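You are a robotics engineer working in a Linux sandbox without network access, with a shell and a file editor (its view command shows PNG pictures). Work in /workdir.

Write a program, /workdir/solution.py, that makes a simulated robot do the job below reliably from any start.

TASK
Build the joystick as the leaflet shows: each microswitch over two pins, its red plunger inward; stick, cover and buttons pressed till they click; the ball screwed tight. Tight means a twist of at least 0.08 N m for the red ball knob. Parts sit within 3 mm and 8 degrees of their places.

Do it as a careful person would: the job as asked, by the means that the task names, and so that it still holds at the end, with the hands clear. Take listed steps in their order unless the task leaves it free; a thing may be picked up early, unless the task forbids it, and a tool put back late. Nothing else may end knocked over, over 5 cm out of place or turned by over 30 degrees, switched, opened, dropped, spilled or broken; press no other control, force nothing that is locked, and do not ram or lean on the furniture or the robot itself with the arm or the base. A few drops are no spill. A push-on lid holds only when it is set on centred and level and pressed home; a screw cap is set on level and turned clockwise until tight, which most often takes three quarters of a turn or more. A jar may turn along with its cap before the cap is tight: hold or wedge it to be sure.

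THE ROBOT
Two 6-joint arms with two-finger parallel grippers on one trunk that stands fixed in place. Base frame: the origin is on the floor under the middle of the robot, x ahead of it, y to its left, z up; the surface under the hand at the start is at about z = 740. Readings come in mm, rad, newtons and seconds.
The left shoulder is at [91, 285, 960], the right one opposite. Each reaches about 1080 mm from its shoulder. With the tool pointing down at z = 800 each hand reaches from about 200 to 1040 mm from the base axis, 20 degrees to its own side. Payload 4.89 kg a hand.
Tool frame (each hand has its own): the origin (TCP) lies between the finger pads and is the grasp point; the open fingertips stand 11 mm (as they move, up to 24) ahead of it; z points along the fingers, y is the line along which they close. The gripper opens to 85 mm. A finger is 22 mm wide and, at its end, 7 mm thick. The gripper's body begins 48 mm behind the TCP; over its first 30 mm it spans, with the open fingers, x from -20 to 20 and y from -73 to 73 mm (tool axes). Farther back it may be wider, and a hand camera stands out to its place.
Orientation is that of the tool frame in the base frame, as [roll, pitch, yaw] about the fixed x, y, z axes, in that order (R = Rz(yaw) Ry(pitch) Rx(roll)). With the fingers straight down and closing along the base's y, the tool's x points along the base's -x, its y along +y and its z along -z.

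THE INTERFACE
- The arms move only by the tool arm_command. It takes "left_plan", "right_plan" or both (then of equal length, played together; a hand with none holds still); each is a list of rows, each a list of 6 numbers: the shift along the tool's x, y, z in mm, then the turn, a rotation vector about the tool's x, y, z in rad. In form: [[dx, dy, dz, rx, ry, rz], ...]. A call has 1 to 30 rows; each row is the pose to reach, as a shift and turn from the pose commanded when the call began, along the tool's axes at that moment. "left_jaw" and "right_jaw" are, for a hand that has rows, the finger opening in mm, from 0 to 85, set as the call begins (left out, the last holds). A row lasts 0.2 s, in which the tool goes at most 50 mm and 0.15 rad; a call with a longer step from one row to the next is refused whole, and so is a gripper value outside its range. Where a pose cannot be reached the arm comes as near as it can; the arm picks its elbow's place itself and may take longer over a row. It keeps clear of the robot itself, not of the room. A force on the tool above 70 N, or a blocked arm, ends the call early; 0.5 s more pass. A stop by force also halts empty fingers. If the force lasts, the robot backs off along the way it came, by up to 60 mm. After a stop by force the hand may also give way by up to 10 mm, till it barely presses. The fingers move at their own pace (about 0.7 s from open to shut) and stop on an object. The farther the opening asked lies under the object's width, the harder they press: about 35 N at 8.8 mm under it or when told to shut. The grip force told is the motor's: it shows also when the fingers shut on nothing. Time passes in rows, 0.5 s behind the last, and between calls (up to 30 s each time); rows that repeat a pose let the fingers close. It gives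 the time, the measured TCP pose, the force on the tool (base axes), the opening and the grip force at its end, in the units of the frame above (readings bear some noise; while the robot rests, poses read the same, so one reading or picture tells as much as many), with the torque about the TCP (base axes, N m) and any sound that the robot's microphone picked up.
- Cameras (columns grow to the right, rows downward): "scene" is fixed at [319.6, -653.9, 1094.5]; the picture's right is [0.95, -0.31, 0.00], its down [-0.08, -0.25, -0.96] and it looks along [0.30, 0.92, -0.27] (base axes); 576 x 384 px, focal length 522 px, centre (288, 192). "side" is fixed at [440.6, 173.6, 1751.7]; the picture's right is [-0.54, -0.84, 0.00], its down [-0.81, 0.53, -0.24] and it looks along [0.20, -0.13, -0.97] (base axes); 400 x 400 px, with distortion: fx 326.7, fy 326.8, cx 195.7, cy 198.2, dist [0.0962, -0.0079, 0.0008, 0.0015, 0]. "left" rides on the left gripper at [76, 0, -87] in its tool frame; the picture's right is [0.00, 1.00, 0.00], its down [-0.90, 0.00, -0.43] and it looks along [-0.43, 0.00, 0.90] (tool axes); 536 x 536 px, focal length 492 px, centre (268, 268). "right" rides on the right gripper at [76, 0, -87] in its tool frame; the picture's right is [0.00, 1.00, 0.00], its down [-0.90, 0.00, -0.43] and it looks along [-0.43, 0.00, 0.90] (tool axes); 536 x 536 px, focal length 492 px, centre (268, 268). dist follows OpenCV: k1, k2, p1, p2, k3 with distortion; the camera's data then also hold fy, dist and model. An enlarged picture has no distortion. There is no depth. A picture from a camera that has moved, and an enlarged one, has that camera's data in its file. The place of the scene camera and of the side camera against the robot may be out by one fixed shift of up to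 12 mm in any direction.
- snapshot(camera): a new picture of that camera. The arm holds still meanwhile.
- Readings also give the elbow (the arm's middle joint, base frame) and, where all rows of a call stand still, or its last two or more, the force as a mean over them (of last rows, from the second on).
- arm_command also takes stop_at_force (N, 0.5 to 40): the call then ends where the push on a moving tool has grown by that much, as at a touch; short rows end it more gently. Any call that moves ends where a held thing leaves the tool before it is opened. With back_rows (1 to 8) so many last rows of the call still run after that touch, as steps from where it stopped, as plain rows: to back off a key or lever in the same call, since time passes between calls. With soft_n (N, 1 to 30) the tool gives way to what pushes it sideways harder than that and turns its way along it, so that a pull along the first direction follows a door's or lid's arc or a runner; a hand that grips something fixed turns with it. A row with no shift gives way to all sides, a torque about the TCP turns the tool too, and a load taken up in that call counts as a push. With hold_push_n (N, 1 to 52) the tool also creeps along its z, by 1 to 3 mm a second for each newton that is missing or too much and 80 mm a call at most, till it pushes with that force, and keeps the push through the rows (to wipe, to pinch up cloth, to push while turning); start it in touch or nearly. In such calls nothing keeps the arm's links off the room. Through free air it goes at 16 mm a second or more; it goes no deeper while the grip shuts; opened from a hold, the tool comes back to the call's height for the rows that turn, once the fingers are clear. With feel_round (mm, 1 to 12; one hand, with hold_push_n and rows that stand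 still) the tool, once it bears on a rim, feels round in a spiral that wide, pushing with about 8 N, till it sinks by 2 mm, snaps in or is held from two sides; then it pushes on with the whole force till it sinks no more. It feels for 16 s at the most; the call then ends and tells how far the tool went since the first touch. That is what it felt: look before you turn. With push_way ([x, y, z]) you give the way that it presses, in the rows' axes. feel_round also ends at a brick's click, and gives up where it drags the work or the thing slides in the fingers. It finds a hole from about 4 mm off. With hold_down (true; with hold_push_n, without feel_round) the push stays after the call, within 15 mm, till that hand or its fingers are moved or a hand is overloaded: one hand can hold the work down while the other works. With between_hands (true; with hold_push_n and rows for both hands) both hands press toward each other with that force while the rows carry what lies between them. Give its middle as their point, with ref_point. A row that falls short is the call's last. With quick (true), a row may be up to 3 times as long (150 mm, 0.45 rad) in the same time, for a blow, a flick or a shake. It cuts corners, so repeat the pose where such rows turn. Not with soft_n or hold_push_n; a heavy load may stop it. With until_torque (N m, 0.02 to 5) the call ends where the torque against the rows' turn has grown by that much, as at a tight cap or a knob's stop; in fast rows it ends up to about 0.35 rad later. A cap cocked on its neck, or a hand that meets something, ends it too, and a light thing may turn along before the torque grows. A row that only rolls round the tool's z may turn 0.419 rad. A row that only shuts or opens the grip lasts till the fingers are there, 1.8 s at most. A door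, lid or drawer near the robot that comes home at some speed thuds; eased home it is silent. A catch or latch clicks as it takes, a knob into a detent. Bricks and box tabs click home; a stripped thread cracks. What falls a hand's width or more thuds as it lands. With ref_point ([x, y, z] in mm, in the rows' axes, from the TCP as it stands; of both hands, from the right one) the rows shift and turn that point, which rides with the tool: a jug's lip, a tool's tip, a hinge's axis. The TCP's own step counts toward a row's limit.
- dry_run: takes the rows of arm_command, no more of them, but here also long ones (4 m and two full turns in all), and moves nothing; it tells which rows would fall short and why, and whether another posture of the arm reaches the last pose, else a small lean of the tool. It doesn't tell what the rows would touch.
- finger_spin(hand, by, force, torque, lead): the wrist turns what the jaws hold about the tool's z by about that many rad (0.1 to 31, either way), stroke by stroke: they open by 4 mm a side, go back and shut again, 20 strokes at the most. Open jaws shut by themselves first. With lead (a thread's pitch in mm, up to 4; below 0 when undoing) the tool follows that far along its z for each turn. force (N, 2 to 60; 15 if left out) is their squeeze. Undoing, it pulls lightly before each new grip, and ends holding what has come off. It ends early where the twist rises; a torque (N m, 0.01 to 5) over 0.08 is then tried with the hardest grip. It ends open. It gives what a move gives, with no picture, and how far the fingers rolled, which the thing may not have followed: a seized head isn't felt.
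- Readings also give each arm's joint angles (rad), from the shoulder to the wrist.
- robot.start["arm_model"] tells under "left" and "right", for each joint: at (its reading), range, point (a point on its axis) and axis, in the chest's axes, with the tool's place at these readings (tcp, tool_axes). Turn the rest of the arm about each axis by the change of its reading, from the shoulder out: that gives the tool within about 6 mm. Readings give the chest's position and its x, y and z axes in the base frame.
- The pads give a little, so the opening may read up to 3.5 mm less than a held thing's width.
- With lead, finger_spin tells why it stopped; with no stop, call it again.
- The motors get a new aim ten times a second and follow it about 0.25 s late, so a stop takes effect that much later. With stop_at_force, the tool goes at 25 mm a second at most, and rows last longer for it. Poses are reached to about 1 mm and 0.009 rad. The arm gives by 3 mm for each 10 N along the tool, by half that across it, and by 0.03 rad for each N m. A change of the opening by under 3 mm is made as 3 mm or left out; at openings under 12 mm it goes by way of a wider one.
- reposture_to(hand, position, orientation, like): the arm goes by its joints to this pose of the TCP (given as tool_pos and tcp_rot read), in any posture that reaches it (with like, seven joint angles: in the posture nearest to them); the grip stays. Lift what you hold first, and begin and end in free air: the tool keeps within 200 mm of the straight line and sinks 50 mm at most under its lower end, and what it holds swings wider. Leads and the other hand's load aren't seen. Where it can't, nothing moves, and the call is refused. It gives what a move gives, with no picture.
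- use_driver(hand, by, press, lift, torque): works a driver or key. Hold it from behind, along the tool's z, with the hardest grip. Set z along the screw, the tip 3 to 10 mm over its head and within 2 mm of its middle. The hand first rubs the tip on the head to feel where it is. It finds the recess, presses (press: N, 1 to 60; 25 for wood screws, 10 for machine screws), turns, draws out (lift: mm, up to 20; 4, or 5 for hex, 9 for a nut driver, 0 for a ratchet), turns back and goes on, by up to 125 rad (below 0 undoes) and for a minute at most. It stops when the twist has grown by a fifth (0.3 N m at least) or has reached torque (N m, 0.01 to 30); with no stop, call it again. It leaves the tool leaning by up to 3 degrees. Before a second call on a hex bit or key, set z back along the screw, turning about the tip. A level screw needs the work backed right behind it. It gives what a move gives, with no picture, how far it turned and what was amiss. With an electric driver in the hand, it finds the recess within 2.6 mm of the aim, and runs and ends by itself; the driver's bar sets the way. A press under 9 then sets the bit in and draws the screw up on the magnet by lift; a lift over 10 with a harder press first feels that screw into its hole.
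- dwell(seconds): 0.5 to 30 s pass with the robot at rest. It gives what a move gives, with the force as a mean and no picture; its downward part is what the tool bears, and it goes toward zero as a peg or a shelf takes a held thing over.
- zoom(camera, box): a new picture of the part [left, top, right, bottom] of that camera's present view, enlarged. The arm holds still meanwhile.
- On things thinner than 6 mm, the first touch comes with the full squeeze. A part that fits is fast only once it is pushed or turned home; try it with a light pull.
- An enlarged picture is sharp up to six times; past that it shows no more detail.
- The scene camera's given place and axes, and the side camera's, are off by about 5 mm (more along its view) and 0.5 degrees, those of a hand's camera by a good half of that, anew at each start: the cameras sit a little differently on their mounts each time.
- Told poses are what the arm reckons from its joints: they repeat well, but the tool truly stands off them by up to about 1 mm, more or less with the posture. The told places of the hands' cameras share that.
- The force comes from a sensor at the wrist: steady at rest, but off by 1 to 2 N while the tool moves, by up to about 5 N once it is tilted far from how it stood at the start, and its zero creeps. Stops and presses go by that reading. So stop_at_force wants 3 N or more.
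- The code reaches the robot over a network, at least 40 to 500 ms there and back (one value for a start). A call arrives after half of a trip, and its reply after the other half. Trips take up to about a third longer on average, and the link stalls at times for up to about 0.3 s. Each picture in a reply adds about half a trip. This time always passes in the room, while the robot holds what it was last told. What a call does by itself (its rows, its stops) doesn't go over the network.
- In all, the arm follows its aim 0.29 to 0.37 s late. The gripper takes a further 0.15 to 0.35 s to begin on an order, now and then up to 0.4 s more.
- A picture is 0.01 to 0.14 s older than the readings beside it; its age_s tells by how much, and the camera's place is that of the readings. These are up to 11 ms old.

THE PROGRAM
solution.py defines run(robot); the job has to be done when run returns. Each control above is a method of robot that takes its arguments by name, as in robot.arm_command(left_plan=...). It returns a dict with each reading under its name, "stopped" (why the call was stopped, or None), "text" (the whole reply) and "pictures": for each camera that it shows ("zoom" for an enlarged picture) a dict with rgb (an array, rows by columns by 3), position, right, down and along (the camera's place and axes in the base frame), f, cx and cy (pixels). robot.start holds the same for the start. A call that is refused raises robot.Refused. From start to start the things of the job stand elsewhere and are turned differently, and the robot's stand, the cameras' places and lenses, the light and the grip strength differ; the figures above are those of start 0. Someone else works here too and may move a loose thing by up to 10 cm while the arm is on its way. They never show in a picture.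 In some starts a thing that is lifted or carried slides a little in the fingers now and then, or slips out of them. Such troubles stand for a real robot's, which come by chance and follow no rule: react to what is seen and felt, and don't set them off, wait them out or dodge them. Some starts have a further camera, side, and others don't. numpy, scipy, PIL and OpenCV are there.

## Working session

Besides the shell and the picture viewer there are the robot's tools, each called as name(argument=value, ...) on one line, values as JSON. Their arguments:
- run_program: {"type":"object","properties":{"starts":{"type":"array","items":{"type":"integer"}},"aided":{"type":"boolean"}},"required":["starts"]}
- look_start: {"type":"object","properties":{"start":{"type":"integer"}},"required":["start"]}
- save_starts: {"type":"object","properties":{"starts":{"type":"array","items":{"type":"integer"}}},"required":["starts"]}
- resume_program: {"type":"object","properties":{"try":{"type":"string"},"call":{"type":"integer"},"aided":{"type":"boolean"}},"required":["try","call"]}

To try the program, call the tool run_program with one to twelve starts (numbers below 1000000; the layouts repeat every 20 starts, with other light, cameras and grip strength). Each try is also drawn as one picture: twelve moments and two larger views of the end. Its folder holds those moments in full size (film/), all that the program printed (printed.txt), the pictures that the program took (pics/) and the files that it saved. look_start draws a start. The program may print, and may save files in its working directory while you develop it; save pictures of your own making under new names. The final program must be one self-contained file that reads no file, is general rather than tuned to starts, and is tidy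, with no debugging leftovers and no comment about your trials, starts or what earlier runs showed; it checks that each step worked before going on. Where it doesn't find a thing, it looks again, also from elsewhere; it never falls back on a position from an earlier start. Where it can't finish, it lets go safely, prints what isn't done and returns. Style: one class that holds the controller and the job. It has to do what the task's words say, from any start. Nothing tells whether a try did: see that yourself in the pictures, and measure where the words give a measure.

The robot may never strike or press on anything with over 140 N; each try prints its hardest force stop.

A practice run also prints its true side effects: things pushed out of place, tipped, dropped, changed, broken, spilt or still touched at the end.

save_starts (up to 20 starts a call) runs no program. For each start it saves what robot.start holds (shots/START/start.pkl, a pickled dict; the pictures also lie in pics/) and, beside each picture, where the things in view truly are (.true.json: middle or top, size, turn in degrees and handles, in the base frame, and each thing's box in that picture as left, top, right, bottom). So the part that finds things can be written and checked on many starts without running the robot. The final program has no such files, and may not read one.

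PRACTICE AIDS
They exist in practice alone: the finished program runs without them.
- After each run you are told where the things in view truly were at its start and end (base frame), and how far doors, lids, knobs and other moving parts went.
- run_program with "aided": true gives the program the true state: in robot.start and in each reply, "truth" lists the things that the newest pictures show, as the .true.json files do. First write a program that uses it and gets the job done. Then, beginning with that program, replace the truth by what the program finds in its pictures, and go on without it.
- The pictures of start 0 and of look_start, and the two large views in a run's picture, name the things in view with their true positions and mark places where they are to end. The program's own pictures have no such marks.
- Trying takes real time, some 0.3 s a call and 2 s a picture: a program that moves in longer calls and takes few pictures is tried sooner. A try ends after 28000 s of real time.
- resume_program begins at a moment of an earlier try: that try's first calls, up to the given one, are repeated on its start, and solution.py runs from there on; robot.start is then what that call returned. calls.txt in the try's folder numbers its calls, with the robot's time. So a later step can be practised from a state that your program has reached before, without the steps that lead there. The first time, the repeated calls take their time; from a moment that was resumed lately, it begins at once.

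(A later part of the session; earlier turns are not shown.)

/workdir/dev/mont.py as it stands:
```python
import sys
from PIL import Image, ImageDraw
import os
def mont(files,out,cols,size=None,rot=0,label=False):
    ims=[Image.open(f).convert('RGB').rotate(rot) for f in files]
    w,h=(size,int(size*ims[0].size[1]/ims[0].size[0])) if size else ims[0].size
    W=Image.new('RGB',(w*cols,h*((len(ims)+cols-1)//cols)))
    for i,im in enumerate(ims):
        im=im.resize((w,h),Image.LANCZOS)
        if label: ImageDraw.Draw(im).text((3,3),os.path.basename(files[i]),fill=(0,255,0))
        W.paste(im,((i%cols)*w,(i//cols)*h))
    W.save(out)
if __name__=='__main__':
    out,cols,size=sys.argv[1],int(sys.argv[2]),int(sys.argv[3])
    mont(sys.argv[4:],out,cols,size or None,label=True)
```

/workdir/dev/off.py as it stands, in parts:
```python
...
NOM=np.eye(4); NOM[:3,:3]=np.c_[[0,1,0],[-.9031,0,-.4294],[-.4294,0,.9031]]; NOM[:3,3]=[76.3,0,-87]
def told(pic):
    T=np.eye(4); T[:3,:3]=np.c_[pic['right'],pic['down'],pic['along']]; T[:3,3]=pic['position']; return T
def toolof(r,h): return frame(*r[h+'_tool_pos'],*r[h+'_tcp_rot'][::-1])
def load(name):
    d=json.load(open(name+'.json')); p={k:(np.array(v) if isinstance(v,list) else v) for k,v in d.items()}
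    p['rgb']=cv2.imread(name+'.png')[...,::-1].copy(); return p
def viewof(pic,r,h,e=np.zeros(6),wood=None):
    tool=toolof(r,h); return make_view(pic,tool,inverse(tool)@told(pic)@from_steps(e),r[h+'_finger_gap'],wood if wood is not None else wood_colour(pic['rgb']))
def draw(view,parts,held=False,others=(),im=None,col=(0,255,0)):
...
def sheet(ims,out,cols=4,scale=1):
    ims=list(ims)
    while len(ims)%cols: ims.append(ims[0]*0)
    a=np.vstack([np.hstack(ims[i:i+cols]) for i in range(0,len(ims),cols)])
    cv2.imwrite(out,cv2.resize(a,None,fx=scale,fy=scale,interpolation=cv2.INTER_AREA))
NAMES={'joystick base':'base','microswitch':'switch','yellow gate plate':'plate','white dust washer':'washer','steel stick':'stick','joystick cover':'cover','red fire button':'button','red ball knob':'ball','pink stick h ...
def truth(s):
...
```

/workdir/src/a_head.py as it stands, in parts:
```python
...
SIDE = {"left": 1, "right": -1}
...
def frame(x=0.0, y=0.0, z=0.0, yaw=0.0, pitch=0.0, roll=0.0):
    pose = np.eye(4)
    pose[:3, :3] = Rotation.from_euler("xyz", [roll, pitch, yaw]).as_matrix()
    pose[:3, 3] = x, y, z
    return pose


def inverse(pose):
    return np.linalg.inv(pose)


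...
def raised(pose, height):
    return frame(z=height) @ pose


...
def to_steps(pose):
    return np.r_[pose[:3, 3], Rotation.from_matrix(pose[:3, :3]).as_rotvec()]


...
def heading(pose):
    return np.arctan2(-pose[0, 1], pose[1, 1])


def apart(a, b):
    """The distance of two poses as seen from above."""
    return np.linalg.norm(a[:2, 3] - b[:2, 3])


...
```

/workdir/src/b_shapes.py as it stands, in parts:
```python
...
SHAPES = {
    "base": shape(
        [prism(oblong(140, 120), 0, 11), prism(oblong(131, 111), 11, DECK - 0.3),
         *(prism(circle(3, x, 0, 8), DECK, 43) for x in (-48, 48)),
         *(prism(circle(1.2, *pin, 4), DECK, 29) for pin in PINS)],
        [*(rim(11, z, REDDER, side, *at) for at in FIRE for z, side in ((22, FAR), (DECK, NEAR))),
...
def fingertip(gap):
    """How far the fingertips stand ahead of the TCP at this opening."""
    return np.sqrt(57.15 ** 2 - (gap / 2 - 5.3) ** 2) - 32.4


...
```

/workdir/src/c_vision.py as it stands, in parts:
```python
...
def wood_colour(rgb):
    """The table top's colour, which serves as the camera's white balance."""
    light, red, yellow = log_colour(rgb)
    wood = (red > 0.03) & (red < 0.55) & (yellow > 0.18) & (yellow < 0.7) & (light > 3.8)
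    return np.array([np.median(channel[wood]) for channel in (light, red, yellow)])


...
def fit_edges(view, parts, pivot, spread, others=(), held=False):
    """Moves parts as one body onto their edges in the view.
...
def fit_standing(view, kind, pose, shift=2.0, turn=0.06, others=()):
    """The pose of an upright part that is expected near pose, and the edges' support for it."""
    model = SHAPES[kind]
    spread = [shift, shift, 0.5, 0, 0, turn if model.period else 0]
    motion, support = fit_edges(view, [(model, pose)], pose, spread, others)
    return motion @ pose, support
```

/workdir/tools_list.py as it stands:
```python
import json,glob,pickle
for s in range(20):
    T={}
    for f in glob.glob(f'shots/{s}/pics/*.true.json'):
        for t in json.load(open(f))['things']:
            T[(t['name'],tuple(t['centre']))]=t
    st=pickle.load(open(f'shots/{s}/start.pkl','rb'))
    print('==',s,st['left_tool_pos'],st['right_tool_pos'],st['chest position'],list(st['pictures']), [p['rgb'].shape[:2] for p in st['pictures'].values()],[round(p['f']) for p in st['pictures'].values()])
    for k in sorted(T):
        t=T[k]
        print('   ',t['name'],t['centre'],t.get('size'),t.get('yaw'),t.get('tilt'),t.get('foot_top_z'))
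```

```bash
cd /workdir; python3 tools_list.py 2>/dev/null | head -80; ls runs/005_start10 | head -80; python3 - <<'E'
import json,glob
f=sorted(glob.glob('shots/0/pics/*side.true.json'))
print(open(f[0]).read()[:3500])
E
```

```text
== 0 [674.6, 424.5, 1030.5] [542.3, -142.8, 1086.9] [-0.1, -0.1, 960.0] ['scene', 'right', 'left', 'side'] [(384, 576), (536, 536), (536, 536), (400, 400)] [522, 492, 492, 327]
    black memory pack [625.0, -245.0, 753.0] [88.0, 52.0, 26.0] -4.0 0 [740.0, 766.0]
    brass thumb nut [662.0, 713.0, 746.0] [25.0, 25.0, 13.0] 90.0 0 [740.0, 753.0]
    joystick base [644.0, 113.0, 761.0] [140.0, 124.0, 43.0] -102.0 0 [740.0, 783.0]
    joystick cover [586.0, 326.0, 764.0] [140.0, 120.0, 48.0] 26.0 0 [740.0, 788.0]
    microswitch [518.0, 142.0, 745.0] [35.0, 19.0, 10.0] 70.0 0 [740.0, 750.0]
    microswitch [552.0, -108.0, 745.0] [35.0, 19.0, 10.0] 148.0 0 [740.0, 750.0]
    microswitch [553.0, -3.0, 745.0] [35.0, 19.0, 10.0] -86.0 0 [740.0, 750.0]
    microswitch [784.0, -30.0, 745.0] [35.0, 19.0, 10.0] 39.0 0 [740.0, 750.0]
    pink stick holder [663.0, -14.0, 747.0] [44.0, 44.0, 14.0] -90.0 0 [740.0, 754.0]
    red ball knob [642.0, -126.0, 758.0] [35.0, 33.0, 36.0] -26.0 0 [740.0, 776.0]
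    red fire button [754.0, 374.0, 755.0] [28.0, 28.0, 30.0] -63.0 0 [740.0, 770.0]
    red fire button [762.0, 315.0, 755.0] [28.0, 28.0, 30.0] -139.0 0 [740.0, 770.0]
    steel stick [774.0, -141.0, 778.0] [20.0, 20.0, 76.0] -81.0 0 [740.0, 816.0]
    white dust washer [494.0, -2.0, 746.0] [38.0, 38.0, 12.0] 9.0 0 [740.0, 752.0]
    white mailer left inner wall [595.0, -341.0, 741.0] None None None None
    yellow gate plate [759.0, 64.0, 744.0] [112.0, 40.0, 8.0] -90.0 0 [740.0, 748.0]
== 1 [629.7, 192.2, 1085.2] [531.7, -175.3, 1050.8] [-0.1, -0.3, 959.9] ['scene', 'right', 'left', 'side'] [(384, 576), (536, 536), (536, 536), (400, 400)] [528, 492, 492, 396]
    black memory pack [525.0, -395.0, 753.0] [88.0, 52.0, 26.0] -4.0 0 [740.0, 766.0]
    joystick base [543.0, -42.0, 761.0] [140.0, 124.0, 43.0] -86.0 0 [740.0, 783.0]
    joystick cover [437.0, 140.0, 764.0] [140.0, 120.0, 48.0] 93.0 0 [740.0, 788.0]
    joystick leaflet [855.0, -40.0, 873.0] [420.0, 193.0, 265.0] -96.0 0 [740.0, 1005.0]
    microswitch [362.0, -197.0, 745.0] [35.0, 19.0, 10.0] 31.0 0 [740.0, 750.0]
    microswitch [416.0, -145.0, 745.0] [35.0, 19.0, 10.0] -162.0 0 [740.0, 750.0]
    microswitch [512.0, -261.0, 745.0] [35.0, 19.0, 10.0] 162.0 0 [740.0, 750.0]
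    microswitch [628.0, -345.0, 745.0] [35.0, 19.0, 10.0] -137.0 0 [740.0, 750.0]
    pink stick holder [563.0, -164.0, 747.0] [44.0, 44.0, 14.0] -90.0 0 [740.0, 754.0]
    red ball knob [388.0, -77.0, 758.0] [35.0, 33.0, 36.0] -26.0 0 [740.0, 776.0]
    red fire button [572.0, 163.0, 755.0] [28.0, 28.0, 30.0] -68.0 0 [740.0, 770.0]
    red fire button [648.0, 131.0, 755.0] [28.0, 28.0, 30.0] -163.0 0 [740.0, 770.0]
    steel stick [493.0, -217.0, 778.0] [20.0, 20.0, 76.0] 19.0 0 [740.0, 816.0]
    white dust washer [656.0, 19.0, 746.0] [38.0, 38.0, 12.0] 90.0 0 [740.0, 752.0]
    white mailer left inner wall [495.0, -491.0, 741.0] None None None None
    yellow gate plate [678.0, -236.0, 744.0] [112.0, 40.0, 8.0] 78.0 0 [740.0, 748.0]
== 2 [555.0, 389.9, 1034.5] [548.0, -117.8, 1025.3] [0.1, -0.1, 960.0] ['scene', 'right', 'left', 'side'] [(384, 576), (536, 536), (536, 536), (400, 400)] [459, 492, 492, 384]
    brass thumb nut [550.0, 563.0, 746.0] [25.0, 25.0, 13.0] 90.0 0 [740.0, 753.0]
    brass thumb nut [612.0, 563.0, 746.0] [25.0, 25.0, 13.0] 90.0 0 [740.0, 753.0]
    holding bar [640.0, 627.0, 758.0] [20.0, 248.0, 8.0] -90.0 0 [754.0, 762.0]
    joystick base [538.0, 21.0, 761.0] [140.0, 124.0, 43.0] -171.0 0 [740.0, 783.0]
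    joystick cover [476.0, 179.0, 764.0] [140.0, 120.0, 48.0] -89.0 0 [740.0, 788.0]
    microswitch [403.0, -270.0, 745.0] [35.0, 19.0, 10.0] -34.0 0 [740.0, 750.0]
    microswitch [562.0, -211.0, 745.0] [35.0, 19.0, 10.0] 179.0 0 [740.0, 750.0]
    microswitch [636.0, -306.0, 745.0] [35.0, 19.0, 10.0] 37.0 0 [740.0, 750.0]
    microswitch [699.0, -2.0, 745.0] [35.0, 19.0, 10.0] 58.0 0 [740.0, 750.0]
    pink stick holder [613.0, -164.0, 747.0] [44.0, 44.0, 14.0] -90.0 0 [740.0, 754.0]
    red ball knob [660.0, -75.0, 758.0] [35.0, 33.0, 36.0] -45.0 0 [740.0, 776.0]
    red fire button [695.0, 172.0, 755.0] [28.0, 28.0, 30.0] 16.0 0 [740.0, 770.0]
    red fire button [771.0, 239.0, 755.0] [28.0, 28.0, 30.0] 33.0 0 [740.0, 770.0]
    steel stick [480.0, -229.0, 778.0] [20.0, 20.0, 76.0] -27.0 0 [740.0, 816.0]
    white dust washer [584.0, 157.0, 746.0] [38.0, 38.0, 12.0] 137.0 0 [740.0, 752.0]
    yellow gate plate [691.0, -175.0, 744.0] [112.0, 40.0, 8.0] 86.0 0 [740.0, 748.0]
== 3 [655.2, 263.3, 1077.0] [526.7, -192.5, 1078.5] [0.1, 0.1, 960.1] ['scene', 'right', 'left', 'side'] [(384, 576), (536, 536), (536, 536), (400, 400)] [526, 492, 492, 534]
    black memory pack [575.0, -295.0, 753.0] [88.0, 52.0, 26.0] -4.0 0 [740.0, 766.0]
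    joystick base [570.0, 94.0, 761.0] [140.0, 124.0, 43.0] -88.0 0 [740.0, 783.0]
    joystick cover [491.0, 290.0, 764.0] [140.0, 120.0, 48.0] -7.0 0 [740.0, 788.0]
    microswitch [447.0, 87.0, 745.0] [35.0, 19.0, 10.0] 49.0 0 [740.0, 750.0]
    microswitch [451.0, -158.0, 745.0] [35.0, 19.0, 10.0] -91.0 0 [740.0, 750.0]
    microswitch [470.0, -103.0, 745.0] [35.0, 19.0, 10.0] 25.0 0 [740.0, 750.0]
    microswitch [739.0, -83.0, 745.0] [35.0, 19.0, 10.0] 110.0 0 [740.0, 750.0]
    pink stick holder [613.0, -64.0, 747.0] [44.0, 44.0, 14.0] -90.0 0 [740.0, 754.0]
    red ball knob [599.0, -193.0, 758.0] [35.0, 33.0, 36.0] 3.0 0 [740.0, 776.0]
    red fire button [654.0, 260.0, 755.0] [28.0, 28.0, 30.0] 113.0 0 [740.0, 770.0]
    red fire button [662.0, 318.0, 755.0] [28.0, 28.0, 30.0] -70.0 0 [740.0, 770.0]
    steel stick [655.0, 210.0, 778.0] [20.0, 20.0, 76.0] -156.0 0 [740.0, 816.0]
    white dust washer [709.0, -152.0, 746.0] [38.0, 38.0, 12.0] -140.0 0 [740.0, 752.0]
    white mailer left inner wall [545.0, -391.0, 741.0] None None None None
    white mailer left wall top [545.0, -420.0, 741.0] None None None None
    yellow gate plate [744.0, 133.0, 744.0] [112.0, 40.0, 8.0] 85.0 0 [740.0, 748.0]
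== 4 [549.5, 110.5, 1035.5] [566.8, -431.3, 1066.2] [-0.1, 0.0, 960.1] ['scene', 'right', 'left', 'side'] [(384, 576), (536, 536), (536, 536), (400, 400)] [513, 492, 492, 491]
    joystick base [504.0, 52.0, 761.0] [140.0, 124.0, 43.0] 96.0 0 [740.0, 783.0]
    joystick cover [539.0, 289.0, 764.0] [140.0, 120.0, 48.0] 79.0 0 [740.0, 788.0]
    microswitch [383.0, -212.0, 745.0] [35.0, 19.0, 10.0] -76.0 0 [740.0, 750.0]
    microswitch [392.0, -105.0, 745.0] [35.0, 19.0, 10.0] 83.0 0 [740.0, 750.0]
    microswitch [402.0, 206.0, 745.0] [35.0, 19.0, 10.0] 5.0 0 [740.0, 750.0]
    microswitch [522.0, -133.0, 745.0] [35.0, 19.0, 10.0] -121.0 0 [740.0, 750.0]
    red ball knob [478.0, -62.0, 758.0] [35.0, 33.0, 36.0] 161.0 0 [740.0, 776.0]
    red fire button [552.0, 172.0, 755.0] [28.0, 28.0, 30.0] 61.0 0 [740.0, 770.0]
    red fire button [585.0, -132.0, 755.0] [28.0, 28.0, 30.0] -111.0 0 [740.0, 770.0]
    steel stick [401.0, 11.0, 778.0] [20.0, 20.0, 76.0] 105.0 0 [740.0, 816.0]
    white dust washer [460.0, -181.0, 746.0] [38.0, 38.0, 12.0] 120.0 0 [740.0, 752.0]
button_held.json
button_held.png
button_pre.json
button_pre.png
button_side0.json
button_side0.png
button_side1.json
button_side1.png
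cal_left0.json
cal_left0.png
cal_left1.json
cal_left1.png
cal_left2.json
cal_left2.png
cal_right0.json
cal_right0.png
cal_right1.json
cal_right1.png
cal_right2.json
cal_right2.png
calls.txt
cover_held.json
cover_held.png
cover_pre.json
cover_pre.png
cover_side0.json
cover_side0.png
cover_side1.json
cover_side1.png
film
film.png
knob_held.json
knob_held.png
knob_pre.json
knob_pre.png
knob_side0.json
knob_side0.png
knob_side1.json
knob_side1.png
pics
plate_held.json
plate_held.png
plate_pre.json
plate_pre.png
plate_side0.json
plate_side0.png
plate_side1.json
plate_side1.png
printed.txt
solution.py
stick_held.json
stick_held.png
stick_pre.json
stick_pre.png
stick_side0.json
stick_side0.png
stick_side1.json
stick_side1.png
survey_left.json
survey_left.png
survey_right.json
survey_right.png
washer_held.json
washer_held.png
washer_pre.json
washer_pre.png
washer_side0.json
washer_side0.png
washer_side1.json
washer_side1.png
{"time_s": 0.0, "things": [{"name": "joystick base", "centre": [644.0, 113.0, 761.0], "size": [140.0, 124.0, 43.0], "yaw": -102.0, "tilt": 0, "foot_top_z": [740.0, 783.0], "box": [146, 188, 201, 238]}, {"name": "microswitch", "centre": [784.0, -30.0, 745.0], "size": [35.0, 19.0, 10.0], "yaw": 39.0, "tilt": 0, "foot_top_z": [740.0, 750.0], "box": [181, 149, 193, 157]}, {"name": "microswitch", "centre": [518.0, 142.0, 745.0], "size": [35.0, 19.0, 10.0], "yaw": 70.0, "tilt": 0, "foot_top_z": [740.0, 750.0], "box": [181, 248, 193, 256]}, {"name": "microswitch", "centre": [552.0, -108.0, 745.0], "size": [35.0, 19.0, 10.0], "yaw": 148.0, "tilt": 0, "foot_top_z": [740.0, 750.0], "box": [245, 193, 252, 205]}, {"name": "microswitch", "centre": [553.0, -3.0, 745.0], "size": [35.0, 19.0, 10.0], "yaw": -86.0, "tilt": 0, "foot_top_z": [740.0, 750.0], "box": [216, 211, 227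, 221]}, {"name": "yellow gate plate", "centre": [759.0, 64.0, 744.0], "size": [112.0, 40.0, 8.0], "yaw": -90.0, "tilt": 0, "foot_top_z": [740.0, 748.0], "box": [149, 161, 185, 189]}, {"name": "white dust washer", "centre": [494.0, -2.0, 746.0], "size": [38.0, 38.0, 12.0], "yaw": 9.0, "tilt": 0, "foot_top_z": [740.0, 752.0], "box": [225, 226, 237, 238]}, {"name": "steel stick", "centre": [774.0, -141.0, 778.0], "size": [20.0, 20.0, 76.0], "yaw": -81.0, "tilt": 0, "foot_top_z": [740.0, 816.0], "box": [213, 127, 221, 141]}, {"name": "joystick cover", "centre": [586.0, 326.0, 764.0], "size": [140.0, 120.0, 48.0], "yaw": 26.0, "tilt": 0, "foot_top_z": [740.0, 788.0], "box": [88, 237, 153, 298]}, {"name": "red fire button", "centre": [762.0, 315.0, 755.0], "size": [28.0, 28.0, 30.0], "yaw": -139.0, "tilt": 0, "foot_top_z": [740.0, 770.0], "box": [91, 210, 101, 220]}, {"name": "red fire button", "centre": [754.0, 374.0, 755.0], "size": [28.0, 28.0, 30.0], "yaw": -63.0, "tilt": 0, "foot_top_z": [740.0, 770.0], "box": [74, 223, 86, 233]}, {"name": "red ball knob", "centre": [642.0, -126.0, 758.0], "size": [35.0, 33.0, 36.0], "yaw": -26.0, "tilt": 0, "foot_top_z": [740.0, 776.0], "box": [232, 165, 243, 177]}, {"name": "black memory pack", "centre": [625.0, -245.0, 753.0], "size": [88.0, 52.0, 26.0], "yaw": -4.0, "tilt": 0, "foot_top_z": [740.0, 766.0], "box": [256, 141, 285, 173]}, {"name": "pink stick holder", "centre": [663.0, -14.0, 747.0], "size": [44.0, 44.0, 14.0], "yaw": -90.0, "tilt": 0, "foot_top_z": [740.0, 754.0], "box": [194, 176, 213, 195]}, {"name": "white mailer left inner wall", "centre": [595.0, -341.0, 741.0], "handles": [[595.0, -323.0, 741.0]], "moves": "turns", "axis": [1.0, 0.0, 0.0], "pivot": [595.0, -367.0, 741.0], "now": 0.0, "shut_open": [90.0, 0.0], "box":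 [295, 151, 317, 167]}, {"name": "brass thumb nut", "centre": [662.0, 713.0, 746.0], "size": [25.0, 25.0, 13.0], "yaw": 90.0, "tilt": 0, "foot_top_z": [740.0, 753.0]}]}
```

View /workdir/start0/pics/000_right.png

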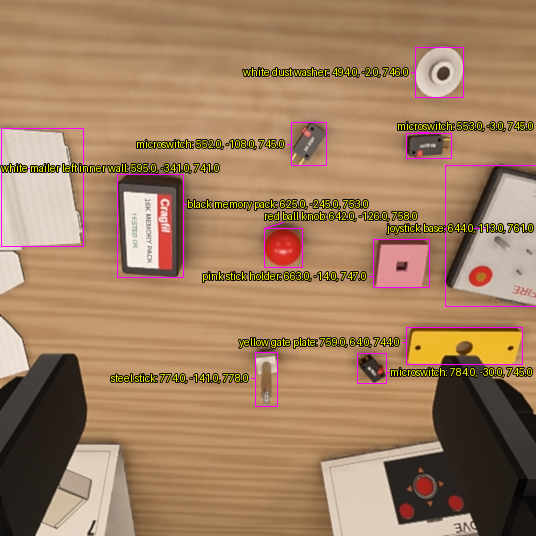

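```bash
cd /workdir; python3 dev/mont.py /tmp/m.png 4 400 runs/005_start10/survey_left.png runs/005_start10/survey_right.png runs/005_start10/cal_left0.png runs/005_start10/cal_right1.png runs/004_start10/microswitch_held.png runs/005_start10/stick_held.png runs/005_start10/plate_held.png runs/005_start10/cover_held.png runs/005_start10/button_held.png runs/005_start10/washer_held.png runs/005_start10/stick_pre.png runs/005_start10/cover_pre.png
```

```text
(no output)
```

View /tmp/m.png

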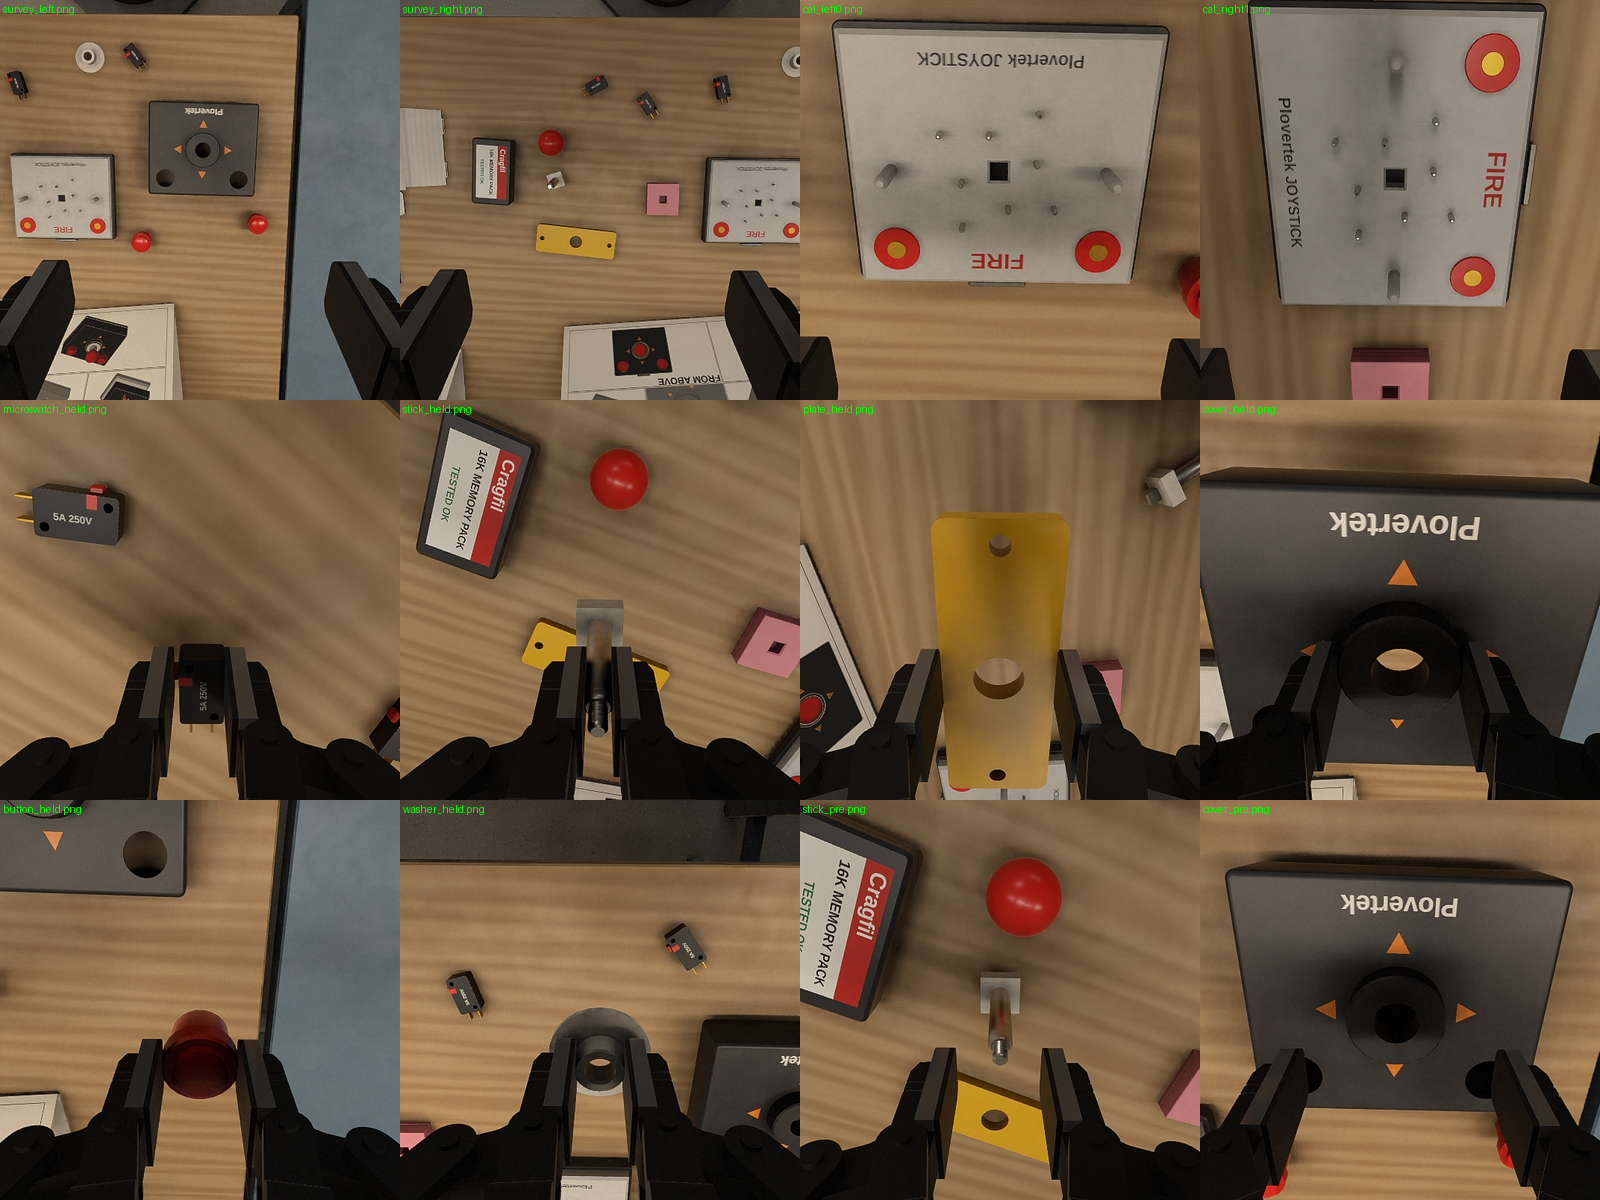

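```bash
cd /workdir; cat runs/005_start10/stick_held.json; echo; python3 - <<'E'
import pickle,json,glob
st=pickle.load(open('shots/3/start.pkl','rb'))
print({k:(v if k not in('pictures','arm_model','text') else '...') for k,v in st.items()})
print({k:v for k,v in st['pictures']['right'].items() if k!='rgb'})
import numpy as np,sys
sys.path.insert(0,'dev')
from off import *
for s in range(0,20,3):
    st=pickle.load(open(f'shots/{s}/start.pkl','rb'))
    print(s,[to_steps(inverse(NOM)@inverse(toolof(st,h))@told(st['pictures'][h])).round(3).tolist() for h in SIDE], st['pictures']['left']['f'])
print({t['foot_top_z'][0] for f in glob.glob('shots/*/pics/*.true.json') for t in json.load(open(f))['things'] if t['name'] in NAMES})
E
head -c 2500 runs/002_start10/printed.txt
```

```text
{"position": [514.5, -285.7, 986.4], "right": [-0.3095, 0.9509, -0.001], "down": [0.8584, 0.2799, 0.43], "along": [0.4091, 0.1322, -0.9029], "f": 491.9, "cx": 268.0, "cy": 268.0, "age_s": 0.032, "read": {"left_tool_pos": [450.3, 480.3, 999.9], "left_tcp_rot": [-3.14, 0.0, 3.14], "left_finger_gap": 85.1, "right_tool_pos": [587.2, -261.1, 899.9], "right_tcp_rot": [3.141, -0.002, -2.827], "right_finger_gap": 10.1}}
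{'stopped': None, 'text': '...', 'time_s': 0.0, 'left_tool_pos': [655.2, 263.3, 1077.0], 'left_tcp_rot': [3.14, -0.002, -3.14], 'left_wrist_force': [0.0, 0.0, 0.0], 'left_ft_torque': [0.0, 0.0, 0.0], 'left_finger_gap': 85.3, 'left_finger_force': 0.1, 'left_joint angles': [0.038, 0.267, 0.0, 1.433, 1.7, 1.573, 0.04], 'left_elbow': [172.0, 408.9, 1370.2], 'right_tool_pos': [526.7, -192.5, 1078.5], 'right_tcp_rot': [-3.141, -0.002, 3.14], 'right_wrist_force': [0.0, 0.0, 0.0], 'right_ft_torque': [0.0, 0.0, 0.0], 'right_finger_gap': 85.3, 'right_finger_force': 0.1, 'right_joint angles': [0.192, 0.035, 0.0, 1.7, 1.733, 1.571, 0.194], 'right_elbow': [72.9, -409.9, 1385.1], 'chest position': [0.1, 0.1, 960.1], 'chest axes': [[1.0, 0.0, 0.0], [0.0, 1.0, 0.0], [0.0, 0.0, 1.0]], 'pictures': '...', 'arm_model': '...'}
{'position': array([ 449.1, -192.8, 1165.1]), 'right': array([ 1.1e-03,  1.0e+00, -6.0e-04]), 'down': array([ 9.031e-01, -7.000e-04,  4.293e-01]), 'along': array([ 0.4293, -0.0011, -0.9031]), 'f': 491.9, 'cx': 268.0, 'cy': 268.0, 'age_s': 0.031}
0 [[-0.708, 0.589, 0.222, 0.0, 0.001, -0.001], [0.608, -0.937, 0.046, 0.001, 0.001, -0.0]] 491.9
3 [[-0.041, 0.809, 0.219, -0.003, -0.0, 0.001], [-0.475, -1.568, -0.13, -0.002, 0.0, -0.0]] 491.9
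6 [[0.856, 0.453, 0.216, -0.001, -0.0, 0.0], [-0.694, -0.627, -0.077, -0.001, 0.0, -0.002]] 491.9
9 [[-0.293, 1.346, 0.197, -0.001, -0.0, -0.001], [-0.096, -1.35, -0.359, -0.002, -0.0, 0.0]] 491.9
12 [[-0.616, 0.288, -0.112, 0.001, 0.0, 0.002], [0.697, -1.027, 0.066, 0.0, -0.001, 0.001]] 491.9
15 [[-0.78, 0.895, -0.017, -0.002, 0.0, -0.002], [0.403, -1.384, 0.117, -0.002, 0.0, -0.001]] 491.9
18 [[-1.197, 0.671, -0.012, -0.002, 0.0, -0.002], [0.91, -1.031, -0.159, -0.001, -0.001, -0.0]] 491.9
{740.0}
[{'name': 'joystick base', 'centre': [617.0, 14.0, 761.0], 'size': [140.0, 124.0, 43.0], 'yaw': -90.0, 'tilt': 0, 'foot_top_z': [740.0, 783.0]}, {'name': 'microswitch', 'centre': [488.0, -137.0, 745.0], 'size': [35.0, 19.0, 10.0], 'yaw': -145.0, 'tilt': 0, 'foot_top_z': [740.0, 750.0]}, {'name': 'microswitch', 'centre': [462.0, -210.0, 745.0], 'size': [35.0, 19.0, 10.0], 'yaw': 118.0, 'tilt': 0, 'foot_top_z': [740.0, 750.0]}, {'name': 'microswitch', 'centre': [467.0, -40.0, 745.0], 'size': [35.0, 19.0, 10.0], 'yaw': -165.0, 'tilt': 0, 'foot_top_z': [740.0, 750.0]}, {'name': 'microswitch', 'centre': [431.0, 117.0, 745.0], 'size': [35.0, 19.0, 10.0], 'yaw': -143.0, 'tilt': 0, 'foot_top_z': [740.0, 750.0]}, {'name': 'yellow gate plate', 'centre': [676.0, -235.0, 744.0], 'size': [112.0, 40.0, 8.0], 'yaw': 84.0, 'tilt': 0, 'foot_top_z': [740.0, 748.0]}, {'name': 'white dust washer', 'centre': [430.0, 56.0, 746.0], 'size': [38.0, 38.0, 12.0], 'yaw': 180.0, 'tilt': 0, 'foot_top_z': [740.0, 752.0]}, {'name': 'steel stick', 'centre': [587.0, -261.0, 778.0], 'size': [20.0, 20.0, 76.0], 'yaw': 18.0, 'tilt': 0, 'foot_top_z': [740.0, 816.0]}, {'name': 'joystick cover', 'centre': [548.0, 206.0, 764.0], 'size': [140.0, 120.0, 48.0], 'yaw': -91.0, 'tilt': 0, 'foot_top_z': [740.0, 788.0]}, {'name':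 'red fire button', 'centre': [649.0, 282.0, 755.0], 'size': [28.0, 28.0, 30.0], 'yaw': 45.0, 'tilt': 0, 'foot_top_z': [740.0, 770.0]}, {'name': 'red fire button', 'centre': [676.0, 122.0, 755.0], 'size': [28.0, 28.0, 30.0], 'yaw': 61.0, 'tilt': 0, 'foot_top_z': [740.0, 770.0]}, {'name': 'red ball knob', 'centre': [536.0, -266.0, 758.0], 'size': [35.0, 33.0, 36.0], 'yaw': -88.0, 'tilt': 0, 'foot_top_z': [740.0, 776.0]}, {'name': 'pink stick holder', 'centre': [613.0, -114.0, 747.0], 'size': [44.0, 44.0, 14.0], 'yaw': -90.0, 'tilt': 0, 'foot_top_z': [740.0, 754.0]}, {'name': 'black memory pack', 'centre': [575.0, -345.0, 753.0], 'size': [88.0, 52.0, 26.0], 'yaw': -4.0, 'tilt': 0, 'foot_top_z': [740.0, 766.0]}, {'name': 'white mailer left inner wall', 'centre': [545.0, -441.0, 741.0], 'handles': [[545.0, -423.0, 741.0]], 'moves': 'turns', 'axis': [1.0, 0.0, 0.0], 'pivot': [545.0, -467.0, 741.0], 'now': 0.0, 'shut_open': [90.0, 0.0]}, {'name': 'joystick leaflet', 'centre': [888.0, -37.0, 873.0], 'size': [420.0, 193.0, 265.0], 'yaw': -85.0, 'tilt': 0, 'foot_top_z': [740.0, 1005.0]}]
time_s: 1.4
left_tool_pos: [559.8, 419.8, 1050.2]
left_tcp_rot: [-3.138, 0.0, 3.138]
left_wrist_force:
```

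```bash
cd /workdir/dev; cat > t2.py <<'E'
from off import *
e=np.array([-0.06,-3.43,-0.21,-0.0002,0.0016,-0.0045]); el=np.array([-0.31,-1.11,-1.54,-0.0027,0.0019,-0.0017])
T=truth(10); ims=[]
for k in ['stick','plate','washer','button','cover']:
    p=load(f'../runs/005_start10/{k}_pre'); r=p['read']
    h=min(SIDE,key=lambda h:np.linalg.norm(np.array(r[h+'_tool_pos'])-p['position']))
    ee=e if h=='right' else el
    w=wood_colour(load(f'../runs/005_start10/survey_{h}')['rgb'])
    v=viewof(p,r,h,ee,w); Q=min((Q for n,Q in T if n==k),key=lambda Q:apart(Q,v.tool))
    P,sup=fit_standing(v,k,Q); print(k,h,'pre',to_steps(inverse(Q)@P).round(2),round(sup,2), r[h+'_tool_pos'])
    ims.append(draw(v,[(SHAPES[k],P)]))
    p=load(f'../runs/005_start10/{k}_held'); v2=viewof(p,p['read'],h,ee,w); print('  tool',p['read'][h+'_tool_pos'],p['read'][h+'_finger_gap'],p['f'])
    tip={'stick':40,'plate':2,'washer':3.5,'button':20.7,'cover':38.5}[k]
    H=raised(P,v2.tool[2,3]-740-tip-fingertip(v2.gap))
    for spread in ([1.5,.4,1.5,.01,.04,.02],[3,.6,4,.01,.1,.03]):
        M,sup=fit_edges(v2,[(SHAPES[k],H)],v2.tool@frame(z=15),spread,held=True); 
        print('  held',to_steps(inverse(v2.tool@frame(z=15))@M@v2.tool@frame(z=15)).round(3),round(sup,2),'in tool',(inverse(v2.tool)@M@H)[:3,3].round(2))
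    ims.append(draw(v2,[(SHAPES[k],M@H)],held=True))
sheet(ims,'/tmp/m.png',4,.8)
E
python3 t2.py
```

```text
stick right pre [-0.98 -0.65  0.1   0.   -0.   -0.01] 0.96 [586.9, -261.0, 844.0]
  tool [587.2, -261.1, 899.9] 10.1 491.9
  held [ 3.400e-01 -6.660e-01  3.772e+00 -6.000e-03 -0.000e+00  3.000e-03] 0.96 in tool [ 1.34 -0.89 68.43]
  held [ 1.890e-01 -6.680e-01  3.967e+00 -6.000e-03  2.000e-03  4.000e-03] 0.96 in tool [ 1.28 -0.89 68.62]
plate right pre [-1.16  0.14 -0.12  0.   -0.   -0.01] 1.0 [676.0, -235.5, 801.6]
  tool [674.8, -234.2, 900.6] 40.1 491.9
  held [-0.96   0.318  0.778  0.008  0.005 -0.002] 0.96 in tool [ 0.9  -0.73 25.7 ]
  held [-0.961  0.319  0.78   0.008  0.005 -0.002] 0.96 in tool [ 0.9  -0.73 25.71]
washer left pre [ 0.07 -0.5   0.39  0.    0.    0.  ] 0.95 [430.2, 55.9, 802.5]
  tool [429.9, 56.1, 899.9] 18.1 491.9
  held [-0.048  0.562 -0.286 -0.006 -0.002 -0.   ] 0.52 in tool [-0.16  0.99 27.44]
  held [ 4.309e+00 -6.630e-01 -9.505e+00 -6.000e-03  1.180e-01  3.000e-03] 0.32 in tool [ 5.72 -0.23 18.15]
button left pre [ 0.88 -0.4  -1.13  0.    0.    0.  ] 0.82 [648.7, 282.6, 819.6]
  tool [649.3, 282.6, 900.0] 27.6 491.9
  held [-2.100e-02  7.760e-01 -1.501e+00  5.000e-03 -3.500e-02 -1.000e-03] 0.47 in tool [-1.7   0.53 44.4 ]
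  held [ 6.090e-01  6.120e-01 -2.272e+00 -0.000e+00 -4.700e-02 -1.000e-03] 0.45 in tool [-1.44  0.53 43.61]
cover left pre [ 0.07  0.48 -0.51  0.    0.   -0.01] 0.93 [548.1, 206.3, 838.7]
  tool [547.1, 206.6, 899.7] 44.1 491.9
  held [ 1.039e+00  1.442e+00  1.405e+00 -1.000e-03  2.000e-03  2.000e-03] 0.99 in tool [-0.11  0.91 62.66]
  held [ 1.075  1.472  1.345 -0.002  0.003  0.   ] 0.99 in tool [-5.00e-02  9.60e-01  6.26e+01]
```

```bash
cd /workdir/dev; python3 - <<'E'
from off import *
np.set_printoptions(suppress=True,linewidth=200)
for s in (10,4):
  for f in sorted(glob.glob(f'../runs/005_start{s}/*.json')):
    d=json.load(open(f)); r=d['read']; p={k:np.array(v) for k,v in d.items() if k!='read'}
    h=min(SIDE,key=lambda h:np.linalg.norm(np.array(r[h+'_tool_pos'])-p['position']))
    tool=toolof(r,h); D=told(p)@inverse(NOM)
    if 'side' in f: continue
    print(s,f.split('/')[-1][:-5].ljust(14),h[0],np.round(r[h+'_tool_pos']),round(np.degrees(heading(tool))),'tool frame',(inverse(tool)@D)[:3,3].round(1),'base',(D[:3,3]-tool[:3,3]).round(1), to_steps(inverse(tool)@D)[3:].round(4))
E
```

```text
10 button_held    l [649. 283. 900.] 0 tool frame [-0.5  0.7 -0.3] base [0.5 0.7 0.3] [-0.0003 -0.0017 -0.001 ]
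10 button_pre     l [649. 283. 820.] 0 tool frame [-0.4  0.8 -0.4] base [0.4 0.8 0.4] [ 0.0005 -0.0015 -0.0004]
10 cal_left0      l [637.  14. 880.] 0 tool frame [-0.2  0.8 -0.4] base [0.2 0.8 0.4] [ 0.0006 -0.0002  0.0003]
10 cal_left1      l [617.  -6. 880.] -90 tool frame [ 0.9  0.4 -0.3] base [0.3 0.9 0.3] [-0.0003 -0.0009  0.0012]
10 cal_left2      l [617.  34. 880.] 90 tool frame [-1.  -0.8 -0.3] base [0.8 1.  0.3] [0.0017 0.0001 0.0001]
10 cal_right0     r [637.  14. 880.] 0 tool frame [ 0.1 -1.1  0.2] base [-0.1 -1.1 -0.2] [ 0.0015 -0.0023  0.0005]
10 cal_right1     r [617.  -6. 880.] -90 tool frame [-1.3  0.   0.3] base [ 0.  -1.3 -0.3] [-0.0011 -0.0012 -0.0004]
10 cal_right2     r [618.  34. 880.] 90 tool frame [1.  0.2 0.5] base [-0.2 -1.  -0.5] [0.0001 0.0005 0.0004]
10 cover_held     l [547. 207. 900.] 0 tool frame [-0.8  0.9 -0.6] base [0.8 0.9 0.6] [ 0.0003 -0.0017 -0.0003]
10 cover_pre      l [548. 206. 839.] 0 tool frame [-0.3  1.1 -0.2] base [0.3 1.1 0.2] [ 0.0006 -0.0012 -0.0004]
10 knob_held      r [ 541. -266.  880.] 90 tool frame [ 1.  -0.   0.2] base [ 0.  -1.  -0.1] [ 0.0003 -0.0015  0.0003]
10 knob_pre       r [ 536. -266.  809.] 90 tool frame [ 0.9 -0.1  0.6] base [ 0.1 -0.9 -0.6] [ 0.0004 -0.0017 -0.0007]
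10 plate_held     r [ 675. -234.  901.] 84 tool frame [ 1.1 -0.5  0. ] base [ 0.4 -1.1 -0. ] [0.0011 0.0006 0.0009]
10 plate_pre      r [ 676. -236.  802.] 84 tool frame [0.9 0.  0.2] base [-0.1 -0.8 -0.2] [ 0.0007 -0.0016  0.0017]
10 stick_held     r [ 587. -261.  900.] 18 tool frame [ 0.4 -1.   0.5] base [-0.1 -1.1 -0.5] [ 0.0016 -0.0026 -0.0001]
10 stick_pre      r [ 587. -261.  844.] 18 tool frame [ 0.4 -1.1  0.3] base [-0.  -1.1 -0.3] [ 0.0007 -0.0007  0.0001]
10 survey_left    l [ 576.  200. 1148.] 0 tool frame [-0.5  1.2 -0.3] base [0.6 1.2 0.2] [ 0.0008 -0.      0.0009]
10 survey_right   r [ 576. -200. 1148.] 0 tool frame [-0.2 -1.3  0.4] base [ 0.1 -1.3 -0.5] [ 0.0002 -0.0002  0.0006]
10 washer_held    l [430.  56. 900.] 0 tool frame [-0.5  1.  -0.5] base [0.5 1.  0.5] [ 0.0002 -0.0025  0.0012]
10 washer_pre     l [430.  56. 802.] 0 tool frame [-0.4  0.9 -0.4] base [0.4 0.9 0.4] [ 0.0013 -0.0017  0.001 ]
4 cal_left0      l [524.  52. 880.] 0 tool frame [-1.2  0.1 -0.3] base [1.2 0.1 0.3] [0.     0.0004 0.0004]
4 cal_left1      l [504.  33. 881.] -90 tool frame [-0.1  0.7 -0.1] base [ 0.7 -0.1  0.1] [ 0.0016 -0.0015 -0.0005]
4 cal_left2      l [504.  71. 880.] 90 tool frame [ 0.2 -1.3 -0.5] base [ 1.3 -0.2  0.5] [0.0006 0.0008 0.0003]
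4 cal_right0     r [524.  52. 880.] 0 tool frame [ 1.1 -0.5  0.4] base [-1.1 -0.5 -0.4] [ 0.0015 -0.0007  0.0003]
4 cal_right1     r [504.  32. 880.] -90 tool frame [-0.6 -1.2  0.3] base [-1.2 -0.6 -0.3] [ 0.0013 -0.0024  0.0014]
4 cal_right2     r [504.  72. 879.] 90 tool frame [0.2 0.9 0.5] base [-0.9 -0.2 -0.5] [-0.0003 -0.     -0.001 ]
4 survey_left    l [ 576.  200. 1148.] 0 tool frame [-0.9 -0.5 -0.6] base [ 1.  -0.5  0.4] [-0.0007 -0.0014  0.0024]
4 survey_right   r [ 577. -200. 1148.] 0 tool frame [ 1.1 -0.4  0.7] base [-1.2 -0.4 -0.3] [0.0006 0.0001 0.0006]
```

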